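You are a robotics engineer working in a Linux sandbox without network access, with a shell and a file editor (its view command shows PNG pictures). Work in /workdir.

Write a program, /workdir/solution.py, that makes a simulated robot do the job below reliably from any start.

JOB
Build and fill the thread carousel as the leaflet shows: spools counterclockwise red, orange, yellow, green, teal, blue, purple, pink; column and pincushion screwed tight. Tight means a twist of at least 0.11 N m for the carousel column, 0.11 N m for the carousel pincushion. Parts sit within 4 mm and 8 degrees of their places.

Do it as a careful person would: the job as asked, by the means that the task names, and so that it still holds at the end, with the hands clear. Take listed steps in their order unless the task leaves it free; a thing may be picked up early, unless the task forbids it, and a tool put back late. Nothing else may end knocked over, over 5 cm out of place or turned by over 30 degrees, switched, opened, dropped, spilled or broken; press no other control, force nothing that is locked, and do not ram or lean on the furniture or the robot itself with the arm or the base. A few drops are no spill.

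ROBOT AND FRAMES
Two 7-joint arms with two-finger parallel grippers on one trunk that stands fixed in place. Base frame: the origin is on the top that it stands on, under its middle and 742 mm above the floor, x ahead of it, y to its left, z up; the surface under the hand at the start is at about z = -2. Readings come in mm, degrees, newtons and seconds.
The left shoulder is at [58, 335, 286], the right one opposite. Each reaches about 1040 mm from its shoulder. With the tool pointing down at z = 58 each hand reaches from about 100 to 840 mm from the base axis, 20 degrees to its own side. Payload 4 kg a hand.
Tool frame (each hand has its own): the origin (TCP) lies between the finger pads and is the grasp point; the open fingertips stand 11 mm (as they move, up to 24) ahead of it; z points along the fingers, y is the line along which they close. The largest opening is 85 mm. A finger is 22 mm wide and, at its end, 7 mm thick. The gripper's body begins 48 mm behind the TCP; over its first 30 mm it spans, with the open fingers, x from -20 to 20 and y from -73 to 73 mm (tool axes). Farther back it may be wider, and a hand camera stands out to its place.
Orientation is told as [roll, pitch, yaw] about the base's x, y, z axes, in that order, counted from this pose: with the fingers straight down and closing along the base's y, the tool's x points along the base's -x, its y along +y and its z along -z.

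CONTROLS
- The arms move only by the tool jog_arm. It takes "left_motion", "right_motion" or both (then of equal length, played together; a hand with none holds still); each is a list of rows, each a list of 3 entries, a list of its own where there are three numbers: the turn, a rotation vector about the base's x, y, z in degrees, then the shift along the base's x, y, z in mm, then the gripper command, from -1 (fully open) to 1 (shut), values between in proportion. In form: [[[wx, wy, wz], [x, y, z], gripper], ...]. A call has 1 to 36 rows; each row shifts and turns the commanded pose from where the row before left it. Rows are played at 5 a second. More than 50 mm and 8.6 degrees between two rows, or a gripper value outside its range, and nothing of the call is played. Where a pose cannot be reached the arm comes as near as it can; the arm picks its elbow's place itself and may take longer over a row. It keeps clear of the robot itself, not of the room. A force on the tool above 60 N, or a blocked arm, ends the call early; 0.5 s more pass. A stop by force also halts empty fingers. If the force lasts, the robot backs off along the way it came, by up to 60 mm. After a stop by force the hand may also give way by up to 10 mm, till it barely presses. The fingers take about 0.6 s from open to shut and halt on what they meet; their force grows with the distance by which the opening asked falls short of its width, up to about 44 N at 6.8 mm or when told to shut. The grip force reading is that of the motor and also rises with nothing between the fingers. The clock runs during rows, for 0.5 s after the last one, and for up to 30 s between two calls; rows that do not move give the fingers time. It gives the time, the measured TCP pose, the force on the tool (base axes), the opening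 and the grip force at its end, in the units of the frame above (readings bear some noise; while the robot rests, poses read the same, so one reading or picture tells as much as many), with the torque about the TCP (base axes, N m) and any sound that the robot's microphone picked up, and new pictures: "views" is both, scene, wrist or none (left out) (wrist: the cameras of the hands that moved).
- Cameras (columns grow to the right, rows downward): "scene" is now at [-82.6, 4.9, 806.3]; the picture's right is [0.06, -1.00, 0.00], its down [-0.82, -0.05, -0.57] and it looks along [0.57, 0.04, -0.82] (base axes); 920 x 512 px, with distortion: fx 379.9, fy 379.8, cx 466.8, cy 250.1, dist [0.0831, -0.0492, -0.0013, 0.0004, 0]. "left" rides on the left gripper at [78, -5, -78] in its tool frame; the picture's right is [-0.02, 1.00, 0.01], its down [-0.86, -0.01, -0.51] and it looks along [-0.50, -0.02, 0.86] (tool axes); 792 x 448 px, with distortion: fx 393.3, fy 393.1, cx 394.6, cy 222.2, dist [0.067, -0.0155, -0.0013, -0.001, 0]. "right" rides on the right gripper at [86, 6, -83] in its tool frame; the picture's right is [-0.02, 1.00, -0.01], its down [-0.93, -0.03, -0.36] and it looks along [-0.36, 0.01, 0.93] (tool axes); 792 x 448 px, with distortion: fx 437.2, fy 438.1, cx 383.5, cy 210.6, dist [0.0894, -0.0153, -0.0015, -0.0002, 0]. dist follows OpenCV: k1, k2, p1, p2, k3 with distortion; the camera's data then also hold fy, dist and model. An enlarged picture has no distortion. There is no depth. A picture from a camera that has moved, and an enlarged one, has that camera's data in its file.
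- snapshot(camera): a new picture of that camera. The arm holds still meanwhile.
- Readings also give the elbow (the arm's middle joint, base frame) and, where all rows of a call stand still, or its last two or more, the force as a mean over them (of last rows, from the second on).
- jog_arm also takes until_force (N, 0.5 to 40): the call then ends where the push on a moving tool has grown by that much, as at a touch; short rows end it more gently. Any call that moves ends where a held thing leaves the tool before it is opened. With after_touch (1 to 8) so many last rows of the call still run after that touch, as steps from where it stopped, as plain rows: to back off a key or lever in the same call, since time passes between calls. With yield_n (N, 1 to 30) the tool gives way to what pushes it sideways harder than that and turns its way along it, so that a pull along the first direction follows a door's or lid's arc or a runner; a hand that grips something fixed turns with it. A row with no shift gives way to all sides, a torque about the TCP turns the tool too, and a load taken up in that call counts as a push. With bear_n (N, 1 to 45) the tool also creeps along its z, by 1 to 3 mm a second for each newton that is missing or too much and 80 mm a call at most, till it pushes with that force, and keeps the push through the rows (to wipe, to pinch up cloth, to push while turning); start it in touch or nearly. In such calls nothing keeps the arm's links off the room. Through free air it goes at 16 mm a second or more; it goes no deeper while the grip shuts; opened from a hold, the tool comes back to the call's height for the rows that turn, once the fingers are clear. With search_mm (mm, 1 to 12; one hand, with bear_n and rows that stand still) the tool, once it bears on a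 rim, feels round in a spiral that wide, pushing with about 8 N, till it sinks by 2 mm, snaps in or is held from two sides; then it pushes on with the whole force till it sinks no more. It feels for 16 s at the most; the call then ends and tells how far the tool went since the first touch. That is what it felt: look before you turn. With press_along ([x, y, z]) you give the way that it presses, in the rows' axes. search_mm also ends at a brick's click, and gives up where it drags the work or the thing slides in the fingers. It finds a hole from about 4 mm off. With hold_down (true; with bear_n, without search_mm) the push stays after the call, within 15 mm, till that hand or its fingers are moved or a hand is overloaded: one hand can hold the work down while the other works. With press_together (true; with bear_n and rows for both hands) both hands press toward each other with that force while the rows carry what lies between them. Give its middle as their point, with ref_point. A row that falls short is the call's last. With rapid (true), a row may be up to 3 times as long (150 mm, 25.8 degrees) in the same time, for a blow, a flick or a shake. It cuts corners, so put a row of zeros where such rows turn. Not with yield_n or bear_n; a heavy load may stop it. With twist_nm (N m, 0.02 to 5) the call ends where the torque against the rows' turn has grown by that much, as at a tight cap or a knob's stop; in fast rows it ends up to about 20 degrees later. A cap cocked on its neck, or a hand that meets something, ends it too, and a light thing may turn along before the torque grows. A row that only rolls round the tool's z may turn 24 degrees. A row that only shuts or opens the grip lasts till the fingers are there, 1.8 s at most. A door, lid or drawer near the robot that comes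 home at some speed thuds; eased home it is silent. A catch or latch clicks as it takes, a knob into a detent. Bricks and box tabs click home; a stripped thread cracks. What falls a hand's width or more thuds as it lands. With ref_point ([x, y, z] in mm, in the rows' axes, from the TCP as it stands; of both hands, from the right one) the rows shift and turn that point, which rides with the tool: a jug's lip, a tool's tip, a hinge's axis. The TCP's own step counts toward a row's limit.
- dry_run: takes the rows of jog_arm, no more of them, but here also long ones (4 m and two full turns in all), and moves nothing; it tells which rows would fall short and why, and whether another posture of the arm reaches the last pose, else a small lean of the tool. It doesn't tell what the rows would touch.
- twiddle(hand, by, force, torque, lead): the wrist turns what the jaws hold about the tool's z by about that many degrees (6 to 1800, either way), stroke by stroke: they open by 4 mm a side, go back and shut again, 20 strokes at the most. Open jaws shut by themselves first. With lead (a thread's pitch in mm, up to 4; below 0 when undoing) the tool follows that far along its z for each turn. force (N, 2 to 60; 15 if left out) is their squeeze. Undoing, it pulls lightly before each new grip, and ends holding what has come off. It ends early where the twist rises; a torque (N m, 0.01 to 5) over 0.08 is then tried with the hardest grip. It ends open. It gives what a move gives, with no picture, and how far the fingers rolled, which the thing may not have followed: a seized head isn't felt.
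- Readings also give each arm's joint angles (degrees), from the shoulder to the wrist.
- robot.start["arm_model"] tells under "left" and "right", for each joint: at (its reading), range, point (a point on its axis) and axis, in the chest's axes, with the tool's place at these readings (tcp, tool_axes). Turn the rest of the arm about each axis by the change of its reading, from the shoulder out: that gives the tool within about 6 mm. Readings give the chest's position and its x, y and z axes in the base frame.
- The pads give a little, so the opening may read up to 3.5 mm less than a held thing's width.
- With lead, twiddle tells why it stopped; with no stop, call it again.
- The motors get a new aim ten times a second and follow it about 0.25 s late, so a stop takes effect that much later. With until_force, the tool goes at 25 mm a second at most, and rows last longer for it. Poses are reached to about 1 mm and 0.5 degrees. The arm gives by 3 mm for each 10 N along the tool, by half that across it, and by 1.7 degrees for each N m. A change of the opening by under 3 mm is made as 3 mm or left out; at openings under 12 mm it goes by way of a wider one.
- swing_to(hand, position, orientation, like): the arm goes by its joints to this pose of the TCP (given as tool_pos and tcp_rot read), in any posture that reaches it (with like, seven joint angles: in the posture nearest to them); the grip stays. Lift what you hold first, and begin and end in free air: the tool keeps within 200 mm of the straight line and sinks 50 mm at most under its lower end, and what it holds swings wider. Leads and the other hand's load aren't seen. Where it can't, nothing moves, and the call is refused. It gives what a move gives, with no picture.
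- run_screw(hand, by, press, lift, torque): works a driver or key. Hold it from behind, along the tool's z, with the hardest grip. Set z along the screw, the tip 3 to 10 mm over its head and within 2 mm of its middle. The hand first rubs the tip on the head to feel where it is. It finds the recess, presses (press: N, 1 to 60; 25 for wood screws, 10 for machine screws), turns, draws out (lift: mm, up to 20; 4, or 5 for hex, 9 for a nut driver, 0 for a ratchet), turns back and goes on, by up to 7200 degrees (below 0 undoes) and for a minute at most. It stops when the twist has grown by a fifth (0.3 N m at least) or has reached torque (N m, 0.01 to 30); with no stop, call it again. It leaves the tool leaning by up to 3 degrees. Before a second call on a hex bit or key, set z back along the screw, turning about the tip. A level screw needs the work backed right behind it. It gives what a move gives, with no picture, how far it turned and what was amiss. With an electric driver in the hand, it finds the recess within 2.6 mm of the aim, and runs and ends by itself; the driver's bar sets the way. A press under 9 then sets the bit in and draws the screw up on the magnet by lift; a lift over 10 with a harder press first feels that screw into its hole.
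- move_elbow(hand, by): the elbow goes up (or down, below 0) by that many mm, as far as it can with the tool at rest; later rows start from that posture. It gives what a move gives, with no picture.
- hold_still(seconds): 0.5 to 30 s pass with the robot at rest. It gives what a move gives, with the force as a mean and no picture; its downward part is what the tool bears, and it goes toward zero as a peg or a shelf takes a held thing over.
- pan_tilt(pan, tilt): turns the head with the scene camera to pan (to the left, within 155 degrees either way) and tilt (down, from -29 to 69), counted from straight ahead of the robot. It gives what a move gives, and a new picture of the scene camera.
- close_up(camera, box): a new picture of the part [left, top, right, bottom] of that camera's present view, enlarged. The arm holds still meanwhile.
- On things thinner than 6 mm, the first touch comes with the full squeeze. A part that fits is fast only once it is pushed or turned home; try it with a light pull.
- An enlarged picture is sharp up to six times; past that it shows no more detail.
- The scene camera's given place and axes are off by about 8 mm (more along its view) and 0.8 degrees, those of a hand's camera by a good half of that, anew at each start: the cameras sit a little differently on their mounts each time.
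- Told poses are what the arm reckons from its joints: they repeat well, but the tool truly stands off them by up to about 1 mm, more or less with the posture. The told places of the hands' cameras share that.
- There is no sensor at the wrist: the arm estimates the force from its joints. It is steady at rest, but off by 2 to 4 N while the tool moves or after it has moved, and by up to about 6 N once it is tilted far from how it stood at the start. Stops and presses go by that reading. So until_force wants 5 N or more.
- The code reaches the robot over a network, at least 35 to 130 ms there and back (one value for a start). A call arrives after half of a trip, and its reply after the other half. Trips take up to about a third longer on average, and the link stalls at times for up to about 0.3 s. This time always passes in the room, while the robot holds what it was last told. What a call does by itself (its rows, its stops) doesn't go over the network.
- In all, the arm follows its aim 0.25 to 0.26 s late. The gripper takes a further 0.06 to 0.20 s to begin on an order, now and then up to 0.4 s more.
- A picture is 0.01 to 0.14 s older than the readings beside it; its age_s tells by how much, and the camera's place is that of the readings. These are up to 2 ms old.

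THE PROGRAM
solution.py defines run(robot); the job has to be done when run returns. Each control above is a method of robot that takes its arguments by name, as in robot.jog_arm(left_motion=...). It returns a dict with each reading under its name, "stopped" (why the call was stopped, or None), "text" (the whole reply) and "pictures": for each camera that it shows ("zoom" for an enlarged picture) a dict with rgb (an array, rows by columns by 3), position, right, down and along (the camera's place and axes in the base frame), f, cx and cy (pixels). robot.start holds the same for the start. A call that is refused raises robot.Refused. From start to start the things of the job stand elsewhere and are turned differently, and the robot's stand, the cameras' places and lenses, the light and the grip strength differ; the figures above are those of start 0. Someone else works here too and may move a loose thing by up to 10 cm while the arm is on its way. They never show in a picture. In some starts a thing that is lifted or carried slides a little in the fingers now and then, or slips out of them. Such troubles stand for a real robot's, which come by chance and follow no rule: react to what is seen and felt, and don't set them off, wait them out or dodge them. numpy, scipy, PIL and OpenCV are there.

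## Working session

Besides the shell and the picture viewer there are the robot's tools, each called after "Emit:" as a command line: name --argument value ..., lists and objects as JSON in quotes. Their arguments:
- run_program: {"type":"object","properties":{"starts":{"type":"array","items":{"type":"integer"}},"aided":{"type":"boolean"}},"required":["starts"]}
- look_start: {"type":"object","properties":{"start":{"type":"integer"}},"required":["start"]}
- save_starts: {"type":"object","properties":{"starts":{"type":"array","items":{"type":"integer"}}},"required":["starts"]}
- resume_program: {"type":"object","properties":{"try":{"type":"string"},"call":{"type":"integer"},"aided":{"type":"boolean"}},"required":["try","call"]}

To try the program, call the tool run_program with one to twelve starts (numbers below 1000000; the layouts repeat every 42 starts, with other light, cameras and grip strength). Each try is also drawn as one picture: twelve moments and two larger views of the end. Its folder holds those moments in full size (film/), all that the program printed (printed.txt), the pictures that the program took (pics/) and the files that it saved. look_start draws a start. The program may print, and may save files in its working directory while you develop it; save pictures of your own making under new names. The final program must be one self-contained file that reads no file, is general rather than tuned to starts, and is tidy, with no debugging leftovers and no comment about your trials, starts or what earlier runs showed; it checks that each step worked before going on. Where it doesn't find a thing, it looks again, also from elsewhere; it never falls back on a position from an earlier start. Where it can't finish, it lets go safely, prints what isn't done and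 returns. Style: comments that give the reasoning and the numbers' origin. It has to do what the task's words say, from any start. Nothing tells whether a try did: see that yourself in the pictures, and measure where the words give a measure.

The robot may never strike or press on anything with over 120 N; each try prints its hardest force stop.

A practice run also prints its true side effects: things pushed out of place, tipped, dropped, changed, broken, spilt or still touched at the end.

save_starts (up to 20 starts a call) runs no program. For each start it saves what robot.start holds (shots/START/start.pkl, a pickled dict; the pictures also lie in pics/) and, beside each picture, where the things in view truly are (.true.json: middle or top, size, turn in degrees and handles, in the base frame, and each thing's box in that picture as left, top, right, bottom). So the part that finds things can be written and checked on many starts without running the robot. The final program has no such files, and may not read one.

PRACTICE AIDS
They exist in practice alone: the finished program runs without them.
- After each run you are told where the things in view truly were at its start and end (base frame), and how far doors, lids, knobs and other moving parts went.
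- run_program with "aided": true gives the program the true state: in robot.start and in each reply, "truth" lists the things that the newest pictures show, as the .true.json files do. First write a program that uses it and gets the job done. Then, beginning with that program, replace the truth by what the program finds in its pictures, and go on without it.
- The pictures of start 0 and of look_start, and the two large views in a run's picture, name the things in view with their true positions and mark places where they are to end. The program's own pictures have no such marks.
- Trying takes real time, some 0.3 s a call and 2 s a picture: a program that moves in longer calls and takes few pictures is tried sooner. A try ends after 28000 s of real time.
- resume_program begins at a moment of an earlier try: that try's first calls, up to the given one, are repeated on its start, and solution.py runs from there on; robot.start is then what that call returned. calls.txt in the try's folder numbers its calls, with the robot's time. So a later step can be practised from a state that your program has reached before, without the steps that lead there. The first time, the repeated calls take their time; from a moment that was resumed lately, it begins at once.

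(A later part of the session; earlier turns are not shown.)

```bash
cd /workdir && cat src/40_robot* src/60_plan*
```

```text
# ---------------------------------------------------------------- the robot

class Trouble(Exception):
    """A step did not work out; the job takes stock and tries again."""


DOWN = np.diag([-1.0, 1.0, -1.0])         # the tool's axes at roll = pitch = yaw = 0
UPPER_ARM, FOREARM, HAND = 421, 314, 310  # mm between the joints, from robot.start["arm_model"]
HOME_JOINTS = [-27, 11, 0, 95, 0, 74, 27]   # either arm at its home pose, with the elbow up
WIDEST = 85.0
PITCH = 1.25                              # mm; both threads are M8
TIGHT, TIGHTEN = 0.11, 0.2                # N m: what the job asks, and that with twice the reading's noise
TOUCH = 9.0                               # N; the force reading wanders by up to 4 N in a move


def attitude(yaw, back=UP):
    """The tool's axes at this yaw, with the wrist in the direction `back` from the fingers."""
    return turn(swing(UP, back)) @ turn(UP * yaw) @ DOWN


def lean_and_yaw(R):
    lean = swing(UP, -R[:, 2])
    return lean, bearing((turn(-lean) @ R @ DOWN)[:, 0])


def tip_reach(opening):
    """How far the fingertips stand ahead of the TCP: they swing on 57.5 mm links, from 11 to 24 mm."""
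    return np.sqrt(57.5 ** 2 - (opening / 2 - 5.7) ** 2) - 33.0


def finger_boxes(opening):
    """Both fingers as boxes (low and high corner, tool frame): the pad, then its rib and links in steps."""
    inner, tip = opening / 2, tip_reach(opening)
    steps = [(11, 8, 0, 38), (8, 15, 4, 14), (11, 21, 14, 25), (14, 27, 25, 36), (20, 33, 36, 55)]
    boxes = [[(-x, inner, tip - far), (x, inner + thick, tip - near)] for x, thick, near, far in steps]
    boxes = np.array(boxes + [[(-20, 8, -95), (20, 75, tip - 55)]], float)
    mirrored = boxes.copy()
    mirrored[:, :, 1] = -boxes[:, ::-1, 1]
    return np.concatenate([boxes, mirrored])


# The palm, the gripper's body, the wrist, and the housings on its two sides, each with some mm to spare.
HAND_BOXES = np.array([[(-20, -40, -64), (20, 40, -48)], [(-40, -45, -140), (40, 45, -62)],
                       [(-52, -52, -360), (52, 52, -125)], [(-74, -24, -140), (-35, 24, -80)],
                       [(30, -50, -178), (90, 50, -128)]], float)


def corners(boxes):
    choice = np.array(list(itertools.product((0, 1), repeat=3)))
    return np.reshape(boxes, (-1, 2, 3))[:, choice, [0, 1, 2]].reshape(-1, 3)


class Camera:
    """Takes enlarged pictures. `error` leads from its told pose to its true one."""

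    def __init__(self, robot, name):
        self.robot, self.name = robot, name
        self.lens = robot.start["pictures"][name]
        self.size = np.array(self.lens["rgb"].shape[1::-1])
        self.told = camera_pose(self.lens)
        self.error = Pose()

    def shoot(self, points):
        """A picture just wide enough for these points, enlarged six times at most."""
        q = (self.told @ self.error).into(points)
        flat = np.clip(q[:, :2] / np.maximum(q[:, 2:], 1.0), -1.3, 1.3)
        r2 = np.minimum((flat ** 2).sum(1, keepdims=True), 1.5)
        k1, k2 = self.lens["dist"][:2]
        pixels = flat * (1 + k1 * r2 + k2 * r2 ** 2) * self.lens["f"] + [self.lens["cx"], self.lens["cy"]]
        low, high = np.clip(pixels.min(0), 0, self.size), np.clip(pixels.max(0), 0, self.size)
        half = self.size / 2 * np.clip(((high - low) / self.size).max(), 1 / 6, 1.0)
        centre = np.clip((low + high) / 2, half, self.size - half)
        box = np.r_[centre - half, centre + half].round(2).tolist()
        return Picture(self.robot.close_up(camera=self.name, box=box)["pictures"]["zoom"], self.error)


def ball(centre, radius):
    return centre + radius * unit([d for d in itertools.product((-1, 0, 1), repeat=3) if any(d)])


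class Arm:
    """One arm with its gripper and camera. `aim` is the commanded pose, `tool` the measured one.
    `load` is the part in the fingers, if any, and `held` its pose in the tool frame."""

    def __init__(self, robot, side):
        self.robot, self.side = robot, side
        self.home = Pose([400, 500 if side == "left" else -500, 300], attitude(180))
        model = robot.start["arm_model"][side]
        self.shoulder = np.add(robot.start["chest position"], model["point"][1])
        self.other_arm = np.linspace(self.shoulder, self.home.p, 8)[:, :2] * [1, -1]  # parked, seen from above
        self.roll_sign = np.sign(np.dot(model["axis"][6], model["tool_axes"][2]))
        self.camera = Camera(robot, side)
        self.mount, self.load, self.held = Pose(), None, Pose()
        self.read(robot.start)
        self.mount = self.tool.inverse() @ camera_pose(self.camera.lens)
        self.read(robot.start)
        self.aim, self.grip = self.tool, -1.0

    def read(self, reply):
        def get(name):
            return np.array(reply[f"{self.side}_{name}"], float)
        self.tool = Pose(get("tool_pos"), Rotation.from_euler("xyz", get("tcp_rot"), degrees=True).as_matrix() @ DOWN)
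        self.opening, self.force, self.torque = float(get("opening")), get("wrist_force"), get("torque")
        self.joints, self.elbow = get("joint angles"), get("elbow")
        self.camera.told = self.tool @ self.mount
        if self.load:
            self.load.pose = self.tool @ self.held
        return reply

    @property
    def eye(self):
        """The camera's true pose in the tool frame."""
        return self.mount @ self.camera.error

    def boxes(self, opening):
        camera = [[(35, self.eye.p[1] - 20, -128), self.eye.p + [24, 20, 9]]]
        return np.concatenate([finger_boxes(opening), HAND_BOXES, camera])

    def posture(self, tool):
        """Elbow, wrist, wrist bend and wrist twist (joints 6 and 7) with the elbow straight up."""
        wrist = tool.p - HAND * tool.axis
        span = min(norm(wrist - self.shoulder), UPPER_ARM + FOREARM - 0.1)
        out = unit(wrist - self.shoulder)
        foot = (span ** 2 + UPPER_ARM ** 2 - FOREARM ** 2) / (2 * span)
        elbow = self.shoulder + foot * out + np.sqrt(max(UPPER_ARM ** 2 - foot ** 2, 0)) * unit(UP - out * out[2])
        forearm = unit(wrist - elbow)
        return elbow, wrist, angle(forearm, tool.axis), bearing(forearm @ tool.R)

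    def stretch(self, tool):
        """How far the wrist is from the ends of its reach (735 mm at most) and from the other arm:
        1 or more is comfortable, 0 the limit."""
        wrist = tool.p - HAND * tool.axis
        span = norm(wrist - self.shoulder)
        return min((725 - span) / 25, (span - 230) / 50, (norm(self.other_arm - wrist[:2]).min() - 150) / 40)

    def ease(self, tool):
        """The same for all of the arm: the wrist bends by 117 degrees at most, and twists by 175."""
        _, _, bend, twist = self.posture(tool)
        return min(self.stretch(tool), (112 - bend) / 10, (bend - 15) / 15, (160 - abs(twist)) / 25)

    def strain(self, tool):
        """Ranks poses: low for those that are comfortable and near the present one."""
        return abs(self.posture(tool)[3] - self.posture(self.aim)[3]) / 150 - min(self.ease(tool), 1.5)

    def way(self, start, end, stride=40.0):
        """Poses from one to the other, a row apart, turning the way that the wrist allows."""
        (lean0, yaw0), (lean1, yaw1) = lean_and_yaw(start.R), lean_and_yaw(end.R)
        free = self.posture(end)[3] - self.posture(start)[3]
        free += bearing(end.p - self.shoulder) - bearing(start.p - self.shoulder)
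        spin = free + wrap(yaw1 - yaw0 - free)
        # The pace swells and fades (1.4 times the mean at most); a row may turn 8.6 degrees.
        count = int(1.4 * max(norm(end.p - start.p) / stride, np.hypot(spin, 1.5 * norm(lean1 - lean0)) / 7.5)) + 1
        time = np.arange(1, count + 1) / count
        return [Pose(start.p + s * (end.p - start.p),
                     turn(lean0 + s * (lean1 - lean0)) @ turn(UP * (yaw0 + s * spin)) @ DOWN)
                for s in time - 0.4 * np.sin(2 * np.pi * time) / (2 * np.pi)]

    def play(self, poses, **options):
        """Plays the poses as rows. Tells whether they all ran, with no stop and none out of reach."""
        for first in range(0, len(poses), 36):
            chunk = poses[first:first + 36]
            rows = [[rotvec_of(b.R @ a.R.T).tolist(), (b.p - a.p).tolist(), self.grip]
                    for a, b in zip([self.aim] + chunk, chunk)]
            self.reply = self.read(self.robot.jog_arm(**{f"{self.side}_motion": rows}, **options))
            self.aim = chunk[-1]
            if self.load and self.opening < HOLDS[self.load.shape][0] - 7:
                lost, self.load, self.aim = self.load, None, self.tool
                raise Trouble(f"the {lost} slipped out of the fingers")
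            short = self.reply["stopped"] or "out of reach" in self.reply["text"]
            if short:
                self.aim = self.tool
                return False
        return True

    def go(self, *targets, stride=40.0, **options):
        poses = []
        for target in targets:
            poses += self.way(poses[-1] if poses else self.aim, target, stride)
        return self.play(poses, **options)

    def move(self, *targets, stride=40.0):
        """A move through free air, ending at rest so that pictures agree with the readings."""
        arrived = self.go(*targets, targets[-1], stride=stride)
        if arrived and norm(self.tool.p - self.aim.p) > 2.5:
            log(f"LAG {self.tool.p - self.aim.p} {self.joints}") #DEV
            arrived = self.play([self.aim] * 4)
            log(f"LAG {self.tool.p - self.aim.p} {self.force}") #DEV
        # Rows are relative, and stops reset the commanded pose, so the readings keep `aim` from drifting.
        miss = self.tool.p - self.aim.p
        self.aim = self.aim.turned(0.4 * rotvec_of(self.tool.R @ self.aim.R.T), self.aim.p).shifted(0.4 * miss)
        if not arrived or norm(miss) > 6:
            raise Trouble(f"the {self.side} hand did not get to {targets[-1].p.round()}")

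    def feel(self, target, slow=0.0):
        """A straight move that ends at a touch; gives how far short the tool stayed. Its first `slow` mm
        and its last few are crept, as a stop comes a quarter of a second late. By then a part
        may have slipped over the chamfer that it touched, so the move goes on as long as it gains."""
        way = unit(target.p - self.aim.p)
        short = (target.p - self.aim.p) @ way
        for _ in range(4):
            marks = [0.0]
            while marks[-1] < short:
                marks.append(marks[-1] + (4.5 if slow <= marks[-1] < short - 7 else 1.5))
            free = self.play([target.shifted(-way * max(short - mark, 0)) for mark in marks], until_force=TOUCH)
            before, short, slow = short, (target.p - self.tool.p) @ way, 7.0
            if not free:
                self.aim = target.shifted(-way * short)
            if free or short < 2 or before - short < 2:
                break
        return short

    def trim(self, target):
        """Comes down to the target in three steps, taking out the millimetre by which the joints stick."""
        for share in (1 / 3, 1 / 2, 1):
            miss = target.p - self.tool.p
            self.play([Pose(self.aim.p + miss * [0.8, 0.8, share], target.R)])

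    def jaws(self, opening):
        self.grip = float(np.clip(1 - 2 * opening / WIDEST, -1, 1))
        self.play([self.aim] * 2)

    def roll(self, degrees):
        """Turns the hand about its own axis, which takes the last joint alone."""
        count = int(abs(degrees) / 8) + 2
        self.play([self.aim.spun(degrees * i / count) for i in range(1, count + 1)])

    def twiddle(self, degrees):
        """Turns a screwed part in (or out, below 0) until it is tight or has turned that far.
        Gives how far the fingers rolled; they end open and turned as they began."""
        rolled, way, wrist = 0.0, float(np.sign(degrees)), self.joints[6]
        for _ in range(5):  # a call lasts a minute, or two and a half turns, at most
            reply = self.read(self.robot.twiddle(hand=self.side, by=way * min(abs(degrees) - rolled, 1800),
                                                 force=10, torque=TIGHTEN, lead=way * PITCH))
            rolled += abs(reply["fingers rolled"])
            log(f"   twiddle {rolled} {reply['stopped']} at {self.tool.p} j7 {self.joints[6]}", level=2) #DEV
            if reply["stopped"] or rolled > abs(degrees) - 30:
                break
        self.aim = self.tool
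        self.jaws(HOLDS[self.load.shape][0] + 10)
        self.roll(self.roll_sign * (wrist - self.joints[6]))
        log(f"   wrist {wrist} {self.joints[6]}", level=2) #DEV
        return rolled

    def twist(self, degrees):
        """The twist that the part between the fingers withstands when they turn on it. The reading's
        offset stays put while the arm rests, so the twist is what vanishes when they let go."""
        opening = self.opening
        self.roll(-degrees)
        self.jaws(0)
        self.roll(degrees)
        held = self.torque[2]
        self.jaws(opening)
        log(f"   twist {held - self.torque[2]:.2f}", level=2) #DEV
        return held - self.torque[2]

    def raise_elbow(self):
        """The elbow drifts sideways over many moves; up is where `posture` expects it."""
        elbow = self.posture(self.tool)[0]
        if norm(elbow - self.elbow) > 90:
            self.read(self.robot.move_elbow(hand=self.side, by=float(elbow[2] - self.elbow[2] + 5)))

    def loosen(self):
        """Takes wrist and elbow away from the ends of their joints, with the fingers staying where they are."""
        if abs(self.joints[6]) > 150:
            self.roll(-self.roll_sign * np.sign(self.joints[6]) * 40)
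        self.raise_elbow()

    def unwind(self):
        """Swings to the home posture, which has all joints far from their ends. It wants free air."""
        self.read(self.robot.swing_to(hand=self.side, position=self.home.p.tolist(),
                                      orientation=[0, 0, 180], like=HOME_JOINTS))
        self.aim = self.tool

    def go_home(self, *by_way_of):
        self.move(*by_way_of, self.home)
        if np.abs(self.joints - HOME_JOINTS).max() > 50:
            self.unwind()

    def view(self, point, distance, twist=0.0, back=UP):
        """The tool pose that puts the point in the middle of the picture, at that distance."""
        R = attitude(bearing(point - self.shoulder) + 180 + twist, back)
        return Pose(point - R @ self.eye.out(UP * distance), R)

    def shoot(self, points):
        picture = self.camera.shoot(points)
        for box in finger_boxes(self.opening):
            if box[0, 2] > -90:
                picture.cover(self.tool.out(corners(box + [[-0.7], [0.7]])))
        return picture


# ---------------------------------------------------------------- planning

# Where the pads take each part: its width there, the height of the spot on its axis that lies
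# between them, and how far the fingertips go past that spot. The column's tip stays 3 mm off the palm.
HOLDS = {RING: (34, 6, 3.5), LARGE: (36, 20, 8), SPOOL: (31, 24, 8), COLUMN: (26, 43, 6), SMALL: (36, 19, 7),
         BOBBIN: (21, 6, 3.5), THIMBLE: (19, 11, 6), COLLAR: (22, 8, 5), CUSHION: (46, 11, 8)}
MOST_LEAN = 53.0  # degrees; beyond this the wrist comes down to the mat


def held_straight(shape):
    """The pose in the tool frame of a part that is held along its axis."""
    width, spot, depth = HOLDS[shape]
    return Pose(UP * (spot - depth + tip_reach(width)), DOWN)


def rests(arm, shape, held):
    """The poses, on a floor at the origin, in which a part held like this can be let go so that it ends
    on its foot. If the hand needs the room, it may be tilted up to 25 degrees short of toppling."""
    back = -held.inverse().axis
    most = np.clip(np.degrees(np.arctan2(2 * shape.radius, shape.height)) - 25, 0, angle(back, UP))
    hand = corners(arm.boxes(HOLDS[shape][0]))
    poses = [resting(shape, turn(unit(swing(back, UP)) * tilt)) for tilt in (0, most / 2, most)]
    return [pose for pose in poses if angle(pose.R @ back, UP) < MOST_LEAN
            and (pose @ held.inverse()).out(hand)[:, 2].min() > 1.0]


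def resting(shape, R):
    return Pose(UP * (0.3 - shape.lowest(R)) - (R @ shape.middle) * [1, 1, 0], R)


def grips(arm, part):
    """Tool poses that would hold the part, each with a cost. A grip along its axis costs under 10,
    a slanted one from which it can be stood up under 30; with the rest it can only be laid elsewhere."""
    width, spot, depth = HOLDS[part.shape]
    tilt = part.pose.tilt if part.pose.tilt > 3 else 0.0
    R = turn(UP * bearing(part.pose.axis)) @ turn([0, tilt, 0])
    frames = [Pose(part.pose.out(UP * spot) - R[:, 2] * spot, R @ turn(UP * roll)) for roll in range(0, 360, 10)]
    slants = [0] + [sign * s for s in (10, 20, 30, 38, 45, 52, 60, 75, 90, 105, 120, 135) for sign in (1, -1)]
    offsets = itertools.product((0, 3, -3, 6, -6) if tilt else [0], (0, 1.5, 3, 5))
    for (aside, shallow), slant in itertools.product(offsets, slants):
        grip = Pose(UP * spot, turn([0, slant, 0]) @ DOWN) @ Pose([aside, 0, depth - shallow - tip_reach(width)])
        tools = [tool for tool in (frame @ grip for frame in frames)
                 if -tool.R[2, 2] > np.cos(np.radians(MOST_LEAN)) and abs(tool.R[2, 1]) < (0.1 if slant else 0.55)]
        if tools and shallow < depth:
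            upright = rests(arm, part.shape, grip.inverse())
            cost = (0 if not slant else 10 + (abs(slant) + upright[0].tilt) / 10 if upright
                    else 30 + abs(abs(slant) - 90) / 10)
            yield from ((cost + abs(aside) / 3 + shallow / 2 + 2 * abs(tool.R[2, 1]), tool) for tool in tools)


def plan_grasp(arm, part, bench, others):
    """The cheapest grip that the arm reaches with room to come in: cost, tool pose and opening, or None."""
    width = HOLDS[part.shape][0]
    options = []
    for cost, tool in grips(arm, part):
        ease = min(arm.ease(tool), arm.ease(tool.shifted(-50 * tool.axis)))
        if ease > 0.2:
            cost += 1.5 * max(1.5 - ease, 0) + abs(arm.posture(tool)[3]) / 200
            cost += 2.5 * sum(norm(tool.p - old.p) < 10 and abs(tool.R[:, 1] @ old.R[:, 1]) > 0.85
                              and angle(tool.axis, old.axis) < 12 for old in bench.balked)
            # Roomy first: (extra cost, gap beside each pad, distance from other parts).
            options += [(cost + extra, tool, width + 2 * play, spare)
                        for extra, play, spare in ((0, 7, 6.0), (1, 5, 3.0), (3, 3, 1.0))]
    for cost, tool, opening, spare in sorted(options, key=lambda option: option[0]):
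        boxes = arm.boxes(opening)
        if bench.room(tool, finger_boxes(width)) > 0.8 and all(
                bench.room(pose, boxes) > 0.8 and clearance(pose, boxes, others, spare + 1) > spare
                and clearance(pose, boxes, [part], 2.0) > 1.5
                for pose in (tool.shifted(-back * tool.axis) for back in (0, 12, 28, 50))):
            return cost, tool, opening
    return None


def free_spots(part, bench):
    """Places on the mat for this part, the roomiest and nearest first."""
    half = MAT_HALF - min(part.shape.reach + 15, 60)
    spots = bench.mat.pose.out([(x, y, 0) for x in np.linspace(-half[0], half[0], 9)
                                for y in np.linspace(-half[1], half[1], 25)])
    free = np.min([norm((spots - other.middle)[:, :2]) - other.shape.radius for other in bench.besides(part)], 0)
    free = np.minimum(free, norm((spots - bench.built[0].pose.p)[:, :2]) - LARGE.radius - 35) - part.shape.radius
    order = np.argsort(0.06 * norm(spots - part.middle) - np.minimum(free, 55))
    return spots[order][free[order] > 15]


def plan_rest(arm, bench, next_arms):
    """Where to put the held part down so that one of `next_arms` can take it better: standing
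    if the grip allows that, else lying the right way for it. Gives the tool pose and opening, or None."""
    part, shape = arm.load, arm.load.shape
    others, opening = bench.besides(part), HOLDS[shape][0] + 16
    boxes = arm.boxes(opening)
    lying = resting(shape, turn(unit(swing(-arm.held.inverse().axis, UP)) * 90))
    for rest in rests(arm, shape, arm.held) + [lying]:
        turned = [Pose(R=turn(UP * yaw)) @ rest @ arm.held.inverse() for yaw in range(0, 360, 20)]
        for spot in free_spots(part, bench)[:60]:
            for tool in sorted((tool.shifted(spot) for tool in turned), key=arm.strain):
                if all(arm.ease(at) > 0.5 and bench.room(at, boxes) > 0.5 and clearance(at, boxes, others, 9.0) > 8
                       for at in (tool, tool.shifted(UP * 40), tool.shifted(-50 * tool.axis))):
                    grasps = [plan_grasp(hand, Part(shape, tool @ arm.held), bench, others) for hand in next_arms]
                    if not grasps or any(grasp and grasp[0] < (30 if rest is lying else 10) for grasp in grasps):
                        return tool, opening
                    if rest is not lying:
                        break
    return None


def plan_route(arm, target, bench):
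    """Corner poses from where the hand is to the target, over everything and no higher than need be:
    what slips out of the fingers should not fall far."""
    boxes, others = arm.boxes(arm.opening), bench.besides(arm.load)

    def margin(tool):
        least = clearance(tool, boxes, others, min(15.0, bench.room(tool, boxes)))
        if arm.load and least > 0:
            carried = Part(arm.load.shape, tool @ arm.held)
            least = min(bench.headroom(carried.skin), gap(carried, others, least))
        return least

    start = arm.aim
    ends = [(end, margin(end)) for end in (start, target)]
    ease = min(0.0, arm.ease(start), arm.ease(target)) - 0.3

    def free(tool):
        # Near an end the way may be as narrow as it is there.
        wanted = min([14.0] + [least - 1.5 + 0.15 * norm((tool.p - end.p)[:2]) for end, least in ends])
        return arm.stretch(tool) > ease and margin(tool) >= wanted

    lowest = min(start.p[2], target.p[2])
    for height in np.arange(lowest, lowest + 400, 15.0):
        route = [end.shifted(UP * (height - end.p[2])) for end in (start, target) if height > end.p[2]] + [target]
        if all(free(tool) for a, b in zip([start] + route, route) for tool in arm.way(a, b, 14.0)):
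            return route
    raise Trouble(f"the {arm.side} hand has no free way to {target.p.round()}")


def plan_view(arm, point, distance, twist, sideways, bench):
    """A free, reachable tool pose for looking at the point, as near to the one asked for as can be."""
    out = unit((point - arm.shoulder) * [1, 1, 0])
    changes = itertools.product((0, 30, 70, 130), (0, 0.25, -0.25, 0.5, -0.5), (0, 35, -35, 80, -80))
    boxes = arm.boxes(arm.opening)
    for further, inward, more in sorted(changes, key=lambda c: c[0] / 60 + abs(c[1]) * 2 + abs(c[2]) / 50):
        tool = arm.view(point, distance + further, twist + more, unit(UP - inward * out + sideways * np.cross(UP, out)))
        if arm.ease(tool) > 0.6 and clearance(tool, boxes, bench.parts, bench.room(tool, boxes)) > 15:
            return tool
    raise Trouble(f"the {arm.side} hand cannot look at {point.round()}")
```

```bash
cd /workdir && cat src/55_find* src/70_job*
```

```text
# ---------------------------------------------------------------- finding the parts

def relocate(pictures, part, span, depth, others=()):
    """Finds an upright part again, up to `span` mm aside and `depth` higher or lower."""
    guesses = [part.pose.shifted(UP * z) for z in np.linspace(-depth, depth, 2 * int(depth / 4) + 1) if depth >= 4]
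    return locate(pictures, part.shape, guesses or [part.pose], span, others=others, tilt=3.0, height=depth)


def find_large(wide, shape, z, pictures=(), leans=(0,)):
    """Finds the base or a turntable anywhere in the wide picture: first its disc, then its pins."""
    turns = [turn(level(b) * lean) for lean in leans for b in range(0, 360 if lean else 1, 30)]
    guesses = [Pose([x, y, z - shape.lowest(R)], R)
               for R in turns for x in range(350, 700, 100) for y in range(-500, 501, 100)]
    leeway = 3.0 + max(leans) / 3
    disc = locate([wide], shape, guesses, 60, best=len(turns), tilt=leeway, height=leeway).pose
    guesses = [disc.spun(yaw) for yaw in range(0, shape.period or 1, 3)]
    return locate([wide, *best_views(pictures, disc.p)], shape, guesses, 10, tilt=10.0, height=leeway)


def find_turntables(wide, pictures, shapes, z):
    """Those of the turntables that show, flat on the mat or else leaning on something."""
    for shape in shapes:
        fit = find_large(wide, shape, z, pictures)
        if fit.score < 0.35:
            fit = max(fit, find_large(wide, shape, z, pictures, (14, 28, 42)), key=evidence)
        log(f"   {shape.name} {fit.score:.2f} {fit.pose.p} tilt {fit.pose.tilt:.0f}", level=2) #DEV
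        if fit.score > 0.27:
            yield Part(shape, fit.pose)


def find_furniture(wide, z):
    """The mat and the leaflet's easel, given the height of the mat."""
    found = []
    for wire, height, ahead, aside, yaws in ((MAT, z, (420, 600), (-140, 200), range(-14, 15)),
                                             (EASEL, z - MAT_THICKNESS, (190, 400), (-140, 160), range(-26, 27, 2))):
        guesses = [Pose([x, y, height], turn(UP * yaw))
                   for x in range(*ahead, 40) for y in range(*aside, 45) for yaw in yaws]
        fit = locate([wide], wire, guesses, 25, 2.5, 5, tilt=0.01, height=0.01)
        if fit.score < 0.15:
            raise Trouble(f"the {wire.name} is not in view")
        log(wire.name, round(fit.score, 2), fit.pose.p) #DEV
        found.append(Part(wire, fit.pose))
    return found


def busy_spots(picture, bench, known):
    """Places on the bench, other than on the known parts, where edges run in many directions."""
    shrink, z = 2, bench.mat.pose.p[2] + 8
    field = picture.strokes(shrink, 4 * FAINT).copy()
    pixels = np.dstack(np.meshgrid(*map(np.arange, field.shape[1::-1]))) * shrink
    places = picture.on_level(pixels, z)
    scale = picture.scale(picture.on_level(picture.size / 2, z)) / shrink
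    for part in [*known, bench.easel]:
        ahead = part.skin[picture.eye.into(part.skin)[:, 2] > 20]
        if len(ahead):
            hull = cv2.convexHull((picture.project(ahead) / shrink).round().astype(np.int32))
            cv2.fillConvexPoly(field, hull, (0, 0))
            cv2.polylines(field, [hull], True, (0, 0), int(5 * scale) + 1)
    field[bench.off_mat(places) > 130] = 0
    # Along a straight edge the strokes agree; round a small part they cancel.
    busy = cv2.GaussianBlur(norm(field), (0, 0), 8 * scale) - norm(cv2.GaussianBlur(field, (0, 0), 8 * scale))
    peaks = (busy > 0.08) & (busy == cv2.dilate(busy, np.ones((int(20 * scale) | 1,) * 2)))
    peaks &= (np.minimum(pixels, picture.size - pixels) > 12 * scale * shrink).all(2)
    return [(strength, picture, pixel) for strength, pixel in zip(busy[peaks], pixels[peaks])]


def stances(shape):
    """The ways other than upright in which a part comes to rest: on its side, leaning on something, or on its head."""
    count = int(np.clip(shape.reach / 2, 8, 24))
    lying = [turn(level(b) * 90) for b in np.arange(0, 180 if shape.reversible else 360, 180 / count)]
    tilts = {SPOOL: (), COLUMN: (), RING: (15, 30), THIMBLE: (25, 50, 172), CUSHION: (20, 165)}.get(shape, (25, 50))
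    return lying + [turn(level(b) * tilt) for tilt in tilts for b in range(0, 360, 30 if tilt < 90 else 90)]


def evidence(fit):
    """How strongly a fit speaks for its shape. Chance puts a good share of any lines on edges,
    the more so the smaller the shape and the fewer the whole views of it."""
    views = fit.length / fit.shape.line_length + 1e-3
    return (fit.score - 0.15) * np.sqrt(fit.shape.reach) - 0.85 / views


def best_views(pictures, point):
    """The pictures that show the point, one for each camera place."""
    views = {}
    for picture in sorted(pictures, key=lambda picture: angle(picture.eye.axis, point - picture.eye.p)):
        if picture.shows(picture.project(ball(point, 12))).mean() > 0.5:
            views.setdefault(tuple(picture.eye.p.round()), picture)
    return list(views.values())[:3]


def settle(picture, pictures, shape, pose, bench, others):
    """Makes a resting pose of one that fits this picture, with the other pictures deciding on
    its depth, and on whether the part is upright after all or the other way round."""
    part = Part(shape, pose)
    views = best_views(pictures, part.middle) or [picture]
    stands = [(np.eye(3), 1.0, 1.15)]
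    if pose.tilt > 3:
        stands.append((pose.R, 15.0, 1.0))
    if pose.tilt > 60 and not shape.reversible:
        stands.append((pose.R @ DOWN, 15.0, 1.0))
    best, most = Fit(shape, pose), 0.0
    for (R, tilt, odds), floor in itertools.product(stands, bench.levels(part)):
        rest = picture.on_level(picture.project(part.middle), floor - shape.lowest(R) + R[2] @ shape.middle)
        height = 3.0 if bench.raised(part) else 0.2 + tilt / 10
        joint = refine(views, shape, Pose(rest - R @ shape.middle, R), 3.0, tilt, height, others)
        # The cameras disagree by up to a millimetre, so each picture scores by itself.
        each = [refine([view], shape, joint.pose, 1.0, 1.0, 0.2, others) for view in views]
        length = sum(fit.length for fit in each)
        score = sum(fit.score * fit.length for fit in each) / (length + 1e-9)
        if score * odds > most:
            best, most = Fit(shape, joint.pose, score, length), score * odds
    return best


def identify(picture, pixel, floor, pictures, shapes, bench, others, upright=False):
    """The likeliest of the shapes near this pixel and on about this floor, judged in all pictures."""
    fits = []
    for shape in shapes:
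        guesses = []
        for R in [np.eye(3)] + ([] if upright else stances(shape)):
            middle = picture.on_level(pixel, floor - shape.lowest(R) + R[2] @ shape.middle)
            guesses.append(Pose(middle - R @ shape.middle, R))
        for group in filter(None, (guesses[:1], guesses[1:])):
            fits.append(locate([picture], shape, group, 6 + shape.reach, 1.3, 5, others, tilt=15.0, height=2.0))
    likely = [fit for fit in sorted(fits, key=evidence)[-3:] if fit.score > 0.25]
    return max((settle(picture, pictures, fit.shape, fit.pose, bench, others) for fit in likely),
               key=evidence, default=Fit(fits[0].shape, fits[0].pose))


def floors_at(picture, pixel, bench, shelves):
    """The heights on which something seen at this pixel may lie: the bench's, and those of the `shelves`."""
    floors = {round(bench.floor(picture.on_level(pixel, bench.mat.pose.p[2] + 8)), 1)}
    for part in shelves:
        top = part.pose.out(UP * TOPS[part.shape])
        if norm(picture.on_level(pixel, top[2] + 8) - top) < part.shape.radius + 5:
            floors.add(round(top[2]))
    return floors


def find_parts(pictures, wanted, bench, known, faintest=0.4):
    """Finds as many of the wanted shapes as show: first those that plainly stand upright,
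    then the rest, and last the faint ones and those that have fallen onto the known parts."""
    wanted, found = list(wanted), []
    for upright, needed, shelves in ((True, 1.0, []), (False, 0.55, []), (False, faintest, known)):
        if not wanted:
            break
        shelves, others, fits = [part for part in shelves if part.shape in TOPS], known + found, []
        views = [picture.without(known) for picture in pictures] if shelves else pictures
        spots = [spot for view in views for spot in busy_spots(view, bench, set(others) - set(shelves))]
        for _, view, pixel in sorted(spots, key=lambda spot: -spot[0]):
            if not any(evidence(fit) > 1.0 and covers(view, fit, pixel) for fit in fits):
                fits += [identify(view, pixel, floor, views, dict.fromkeys(wanted), bench, others + [bench.mat], upright)
                         for floor in floors_at(view, pixel, bench, shelves)]
        for fit in sorted(fits, key=evidence, reverse=True):
            part = Part(fit.shape, fit.pose)
            part.fit=fit #DEV
            refuted = [other for other in bench.missed if other.shape is fit.shape]
            if fit.shape in wanted and evidence(fit) > needed and gap(part, known + found + refuted) > -2:
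                wanted.remove(fit.shape)
                found.append(part)
        DEBUG and log(upright,needed,len(spots),len(fits),len(found),['%s %.2f %s'%(f.shape.name[:4],evidence(f),f.pose.p.round()) for f in fits if evidence(f)>.3 and gap(Part(f.shape,f.pose), known+found) > -2]) #DEV
    return found


def covers(picture, fit, pixel):
    hull = cv2.convexHull(picture.project(fit.pose.out(fit.shape.skin)).astype(np.float32))
    return cv2.pointPolygonTest(hull, tuple(map(float, pixel)), True) > -3


def colour_at(picture, points, others):
    """The median colour of those of the points that show, or None."""
    seen = picture.shows(picture.project(points))
    for other in others:
        seen[seen] = ~other.shape.hides(other.pose.into(points[seen]), other.pose.into(picture.eye.p))
    u, v = picture.project(points[seen]).round().astype(int).T
    return np.median(picture.rgb[v, u], 0) + 1.0 if len(u) > 20 else None


# The shares of red, green and blue in each spool's label and thread, against the grey mat.
COLOURS = {"red": [(55, 22, 23), (67, 17, 16)], "orange": [(46, 33, 21), (62, 27, 11)],
           "yellow": [(39, 37, 24), (50, 39, 11)], "green": [(29, 41, 30), (29, 45, 26)],
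           "teal": [(21, 39, 40), (20, 41, 39)], "blue": [(24, 30, 46), (23, 29, 48)],
           "purple": [(34, 24, 42), (36, 22, 42)], "pink": [(35, 31, 34), (45, 27, 28)]}


def tints(pictures, spool, bench):
    """These shares as seen on a spool, averaged over the views; nan for a surface that does not show well."""
    around = level(np.arange(0, 360, 10))
    label = np.vstack([np.c_[around * r + UP * 44.3, 0 * around + UP] for r in (7.5, 9.5)])
    thread = np.vstack([np.c_[around * 14.6 + UP * z, around] for z in range(10, 35, 3)])
    mat = bench.mat.pose.out([(x, y, 0) for x in range(-130, 131, 10) for y in range(-360, 361, 10)])
    shares = [], []
    for picture in best_views(pictures, spool.middle):
        grey = colour_at(picture, mat, [part for part in bench.parts if part.shape.radius > 30])
        for surface, found in zip((label, thread), shares):
            points, normals = spool.pose.out(surface[:, :3]), surface[:, 3:] @ spool.pose.R.T
            facing = (unit(picture.eye.p - points) * normals).sum(1) > 0.2
            colour = colour_at(picture, points[facing], in_line(picture, SPOOL, spool.pose, bench.parts))
            if colour is not None and grey is not None:
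                found.append(100 * colour / grey / (colour / grey).sum())
    return np.array([np.mean(found, 0) if found else np.full(3, np.nan) for found in shares])


def name_colours(pictures, bench):
    """Shares out the colours that are not yet on the carousel among the loose spools."""
    spools = [part for part in bench.loose if part.shape is SPOOL]
    names = [name for name in COLOURS if name not in [part.colour for part in bench.built]]
    cost = np.zeros((len(spools), len(names)))
    for row, spool in zip(cost, spools):
        # What faces up is lit like the mat; what faces sideways takes on the table's colour.
        weights = (1.0, 0.4) if spool.pose.tilt < 45 else (0.0, 1.0)
        row += np.nansum(norm(tints(pictures, spool, bench) - [COLOURS[name] for name in names]) * weights, 1)
    for i, j in zip(*linear_sum_assignment(cost)):
        spools[i].colour = names[j]
        spools[i].margin, spools[i].cost = np.delete(cost[i], j).min(initial=99) - cost[i, j], dict(zip(names, cost[i])) #DEV

# ---------------------------------------------------------------- the job

# The leaflet's steps: the part, its colour, the part that it goes on, and where its foot sits on that.
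STEPS = ([(RING, None, BASE, UP * 20), (LARGE, None, BASE, UP * 32)]
         + [(SPOOL, colour, LARGE, level(45 * i) * 68 + UP * 8) for i, colour in enumerate(COLOURS)]
         + [(COLUMN, None, BASE, UP * 63), (SMALL, None, COLUMN, UP * 50)]
         + [(BOBBIN, None, SMALL, level(b) * 44 + UP * 8) for b in (0, 120, 240)]
         + [(THIMBLE, None, SMALL, level(b) * 44 + UP * 8) for b in (60, 180, 300)]
         + [(COLLAR, None, COLUMN, UP * 78), (CUSHION, None, COLUMN, UP * 94)])
# How far over its seat a part's foot meets the tip of its pin.
ENTRY = {RING: 55, LARGE: 43, SPOOL: 32, COLUMN: 12, SMALL: 56, BOBBIN: 17, THIMBLE: 16, COLLAR: 28, CUSHION: 12}
SCREWED = (COLUMN, CUSHION)
THREAD = 5.5  # mm of a stud's 12 that hold; the rest is a plain lead-in


class Worker:
    """Moves the arms over the bench, and keeps what is known of it up to date."""

    def __init__(self, robot):
        self.robot = robot
        self.arms = [Arm(robot, "left"), Arm(robot, "right")]
        self.head = Camera(robot, "scene")
        self.bench = None
        self.active = None
        self.ready = False

    def travel(self, arm, target):
        """One arm works at a time; the other waits beside the mat, out of the head's view."""
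        if self.active is not arm:
            self.park()
            self.active = arm
        arm.move(*plan_route(arm, target, self.bench))

    def park(self):
        if arm := self.active:
            load = arm.load
            try:
                arm.go_home(*plan_route(arm, arm.home, self.bench))
            except Trouble as trouble:
                log("PARK", trouble, arm.joints, level=0) #DEV
                if load is not arm.load:
                    raise
                # A swing sinks 50 mm at most, so from over the easel it meets nothing.
                arm.loosen()
                arm.go(arm.aim.shifted(UP * (EASEL_HEIGHT + 130 - arm.aim.p[2])))
                arm.unwind()
            self.active = None

    def nearer_arm(self, point):
        return min(self.arms, key=lambda arm: norm(point - arm.shoulder))

    def look(self, arm, points, distance, twist=0.0, sideways=0.0):
        self.travel(arm, plan_view(arm, points.mean(0), distance, twist, sideways, self.bench))
        arm.raise_elbow()
        return arm.shoot(points)

    def overview(self, pan):
        """The head's picture of the table in front of the robot."""
        self.head.told = camera_pose(self.robot.pan_tilt(pan=pan, tilt=55)["pictures"]["scene"])
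        return self.head.shoot(corners([[100, -500, 0], [740, 560, 0]]) @ turn(UP * pan).T)

    def get_ready(self):
        """Finds base, mat and easel, and works out how the three cameras truly sit."""
        for arm in self.arms:
            arm.go_home(arm.aim.shifted(UP * max(arm.home.p[2] - arm.aim.p[2], 0)))
            log(arm.side, arm.joints) #DEV
        for pan in (0, 20, -20):
            wide = self.overview(pan)
            base = find_large(wide, BASE, MAT_THICKNESS)
            if base.score > 0.4:
                break
        else:
            raise Trouble("the base is not in view")
        base = Part(BASE, Pose(base.pose.p))
        self.bench = Bench(*find_furniture(wide, base.pose.p[2]), base)
        discs = [Part(shape, find_large(wide, shape, base.pose.p[2]).pose) for shape in (LARGE, SMALL)]
        closer = [self.head.shoot(ball(part.middle, part.shape.reach + 15)) for part in [base] + discs]
        seen = [(picture, relocate([picture], part, 8, 20)) for picture, part in zip(closer, [base] + discs)]
        sightings = []
        for arm in self.arms:
            before = base.pose
            self.calibrate_hand(arm, base)
            for disc, sighting in zip(discs, seen[1:]):
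                disc.pose = disc.pose.shifted(base.pose.p - before.p)
                if self.nearer_arm(disc.middle) is arm:
                    fit = relocate([self.look(arm, ball(disc.middle, disc.shape.reach + 25), 280)], disc, 25, 8)
                    log(disc, fit.score, sighting[1].score, fit.pose.p) #DEV
                    if min(fit.score, sighting[1].score) > 0.35:
                        sightings.append((*sighting, fit.pose))
        # The head's camera is set right by the large parts, where the hands have seen them.
        self.head.error, _, miss = calibrate([(*seen[0], base.pose)] + sightings, Pose(), 0.01)
        log("head", self.head.error.p, miss) #DEV
        if pan:
            wide = self.overview(0)
        wide.eye = wide.told @ self.head.error
        self.bench, self.ready = Bench(*find_furniture(wide, base.pose.p[2]), base), True

    def calibrate_hand(self, arm, base):
        """The base, seen from six sides, gives both its own place and the camera's error."""
        views = [(-90, 250, 0), (-30, 230, -0.45), (0, 320, 0), (0, 230, 0), (30, 230, 0.45), (90, 250, 0)]
        for _ in range(3):
            pictures = [self.look(arm, ball(base.pose.out(UP * 25), 95), distance, twist, sideways)
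                        for twist, distance, sideways in views]
            fits = [relocate([picture], base, 35, 25) for picture in pictures]
            error, place = arm.camera.error, base.pose
            for _ in range(2):
                good = [(picture, fit, place) for picture, fit in zip(pictures, fits) if fit.score > 0.4]
                if len(good) < 5:
                    break
                error, shift, miss = calibrate(good, error, 50.0)
                place = place.shifted(shift)
                fits = [refine([picture], BASE, place, 1.0, 0.3, 0.5) for picture in pictures]
            else:
                log(arm.side, error.p, place.p, miss) #DEV
                if miss < 0.4:
                    arm.camera.error, base.pose = error, place
                    return
            fit = relocate([self.look(arm, ball(base.middle, 200), 380)], base, 120, 10)
            base.pose = Pose(fit.pose.p) if fit.score > 0.4 else base.pose
        raise Trouble(f"the {arm.side} camera's views of the base do not agree")

    @property
    def deck(self):
        """The topmost large part of the carousel. It shows best where the axis and the pins are."""
        return [part for part in self.bench.built if part.shape.radius > 30][-1]

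    def on_deck(self):
        """The deck, all that stands on it, and the round parts on its axis."""
        deck = self.deck
        return [part for part in self.bench.built if part is deck or not part.shape.period and (
            deck.pose.into(part.pose.p)[2] > 0 or norm(deck.pose.into(part.pose.p)[:2]) < 10)]

    def seat(self, index):
        """The pose in which this step's part belongs."""
        _, _, host, offset = STEPS[index]
        return next(part for part in self.bench.built if part.shape is host).pose @ Pose(offset)

    def sight(self, pictures, span=10, maybe_hidden=False):
        """Finds the carousel anew: it may have been shifted, and its turntables spin."""
        bench, deck = self.bench, self.deck
        # The deck is fitted as one body with all that stands on it and with the spindle.
        whole = self.on_deck()
        shape = deck.shape.carrying([(part.shape, deck.pose.into(part.pose.p)) for part in whole if part is not deck])
        priors = dict(others=bench.besides(*whole), tilt=0.7, height=1.0)
        before = Pose(deck.pose.p + UP * (bench.mat.pose.p[2] - bench.built[0].pose.p[2]),
                      turn(UP * bearing(deck.pose.R[:, 0])))
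        fit = locate(pictures, shape, [before], span, 1.0, **priors)
        if shape.period and fit.pin_score < 0.3:
            log(f"   pins {fit.pin_score:.2f}", level=2) #DEV
            yaws = np.arange(-shape.period / 2, shape.period / 2, 1.5)
            spun = locate(pictures, shape, [fit.pose.spun(yaw) for yaw in yaws], 2, 1.0, **priors)
            if spun.pin_score > max(0.2, 1.4 * fit.pin_score):
                fit = spun
                fit.pose = self.count_pins(pictures, spun.pose, whole, priors["others"])
        log(f"   sight {deck} {fit.score:.2f} pins {fit.pin_score:.2f} shift {fit.pose.p - deck.pose.p} spin {wrap(bearing(fit.pose.R[:, 0]) - bearing(deck.pose.R[:, 0])):.1f} tilt {fit.pose.tilt:.1f}", level=2) #DEV
        keep_all("sight", pictures, bench, fit=(deck.shape.name, fit.pose.p, fit.pose.R)) #DEV
        if fit.score < 0.28:
            if maybe_hidden:
                return
            raise Trouble("the carousel is not where it was")
        shift, motion = fit.pose.p - deck.pose.p, fit.pose @ deck.pose.inverse()
        for part in bench.built:
            part.pose = motion @ part.pose if part in whole else part.pose.shifted(shift)

    def count_pins(self, pictures, pose, whole, others):
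        """A turntable that spun may have gone on by whole pins: the least such turn with fewest loads amiss."""
        def amiss(pose):
            fits = [refine(pictures, part.shape, pose @ self.deck.pose.inverse() @ part.pose, 1.0, 1.0, 0.5, others)
                    for part in whole]
            return sum(fit.length > 60 and fit.score < 0.25 for fit in fits)
        yaws = sorted(wrap(np.arange(0, 360, self.deck.shape.period)), key=abs)
        return min(map(pose.spun, yaws), key=amiss)

    def survey(self):
        """Finds all loose parts, in the head's pictures and in those of a hand from the other side."""
        bench = self.bench
        wanted = [step[0] for step in STEPS[len(bench.built) - 1:]]
        discs, rest = [shape for shape in wanted if shape.period], [shape for shape in wanted if not shape.period]
        bench.loose = None
        self.park()
        pictures = [self.head.shoot(cell) for cell in bench.cells()]
        wide = self.head.shoot(np.vstack(bench.cells()))
        for twist, faintest in ((0, 0.4), (70, 0.3), (-70, 0.1)):
            for cell in bench.cells():
                arm = self.nearer_arm(cell.mean(0))
                if arm.opening < WIDEST - 5:
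                    arm.jaws(WIDEST)
                pictures.append(self.look(arm, cell, 310, twist - bearing(cell.mean(0) - arm.shoulder)))
            # What has fallen may lie on the carousel or under its rim.
            around = ball(self.deck.pose.p * [1, 1, 0.6], 125)
            pictures += [self.look(self.nearer_arm(around[0]), around, 290, twist / 2 + side, sideways)
                         for side, sideways in ((-90, -0.2), (90, 0.2))]
            self.sight(pictures[-2:], maybe_hidden=True)
            found = list(find_turntables(wide, pictures, discs, bench.mat.pose.p[2]))
            found += find_parts(pictures, rest, bench, bench.built + found, faintest)
            if len(found) == len(wanted):
                break
        else:
            # Perhaps it was a close look that erred.
            bench.missed.clear()
        bench.loose = found
        for part in found:
            bench.orient(part)
        name_colours(pictures, bench)
        log("survey", len(found), "/", len(wanted), len(pictures), "; ".join(f"{p} {p.middle.round()} t{p.pose.tilt:.0f} e{evidence(p.fit):.1f}" for p in found if hasattr(p, 'fit') and (p.pose.tilt > 3 or evidence(p.fit) < .8 or bench.raised(p))), "margin", min([(round(p.margin), p.colour) for p in found if p.colour], default=0)) #DEV
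        keep_all("survey", [wide] + pictures, bench) #DEV
```

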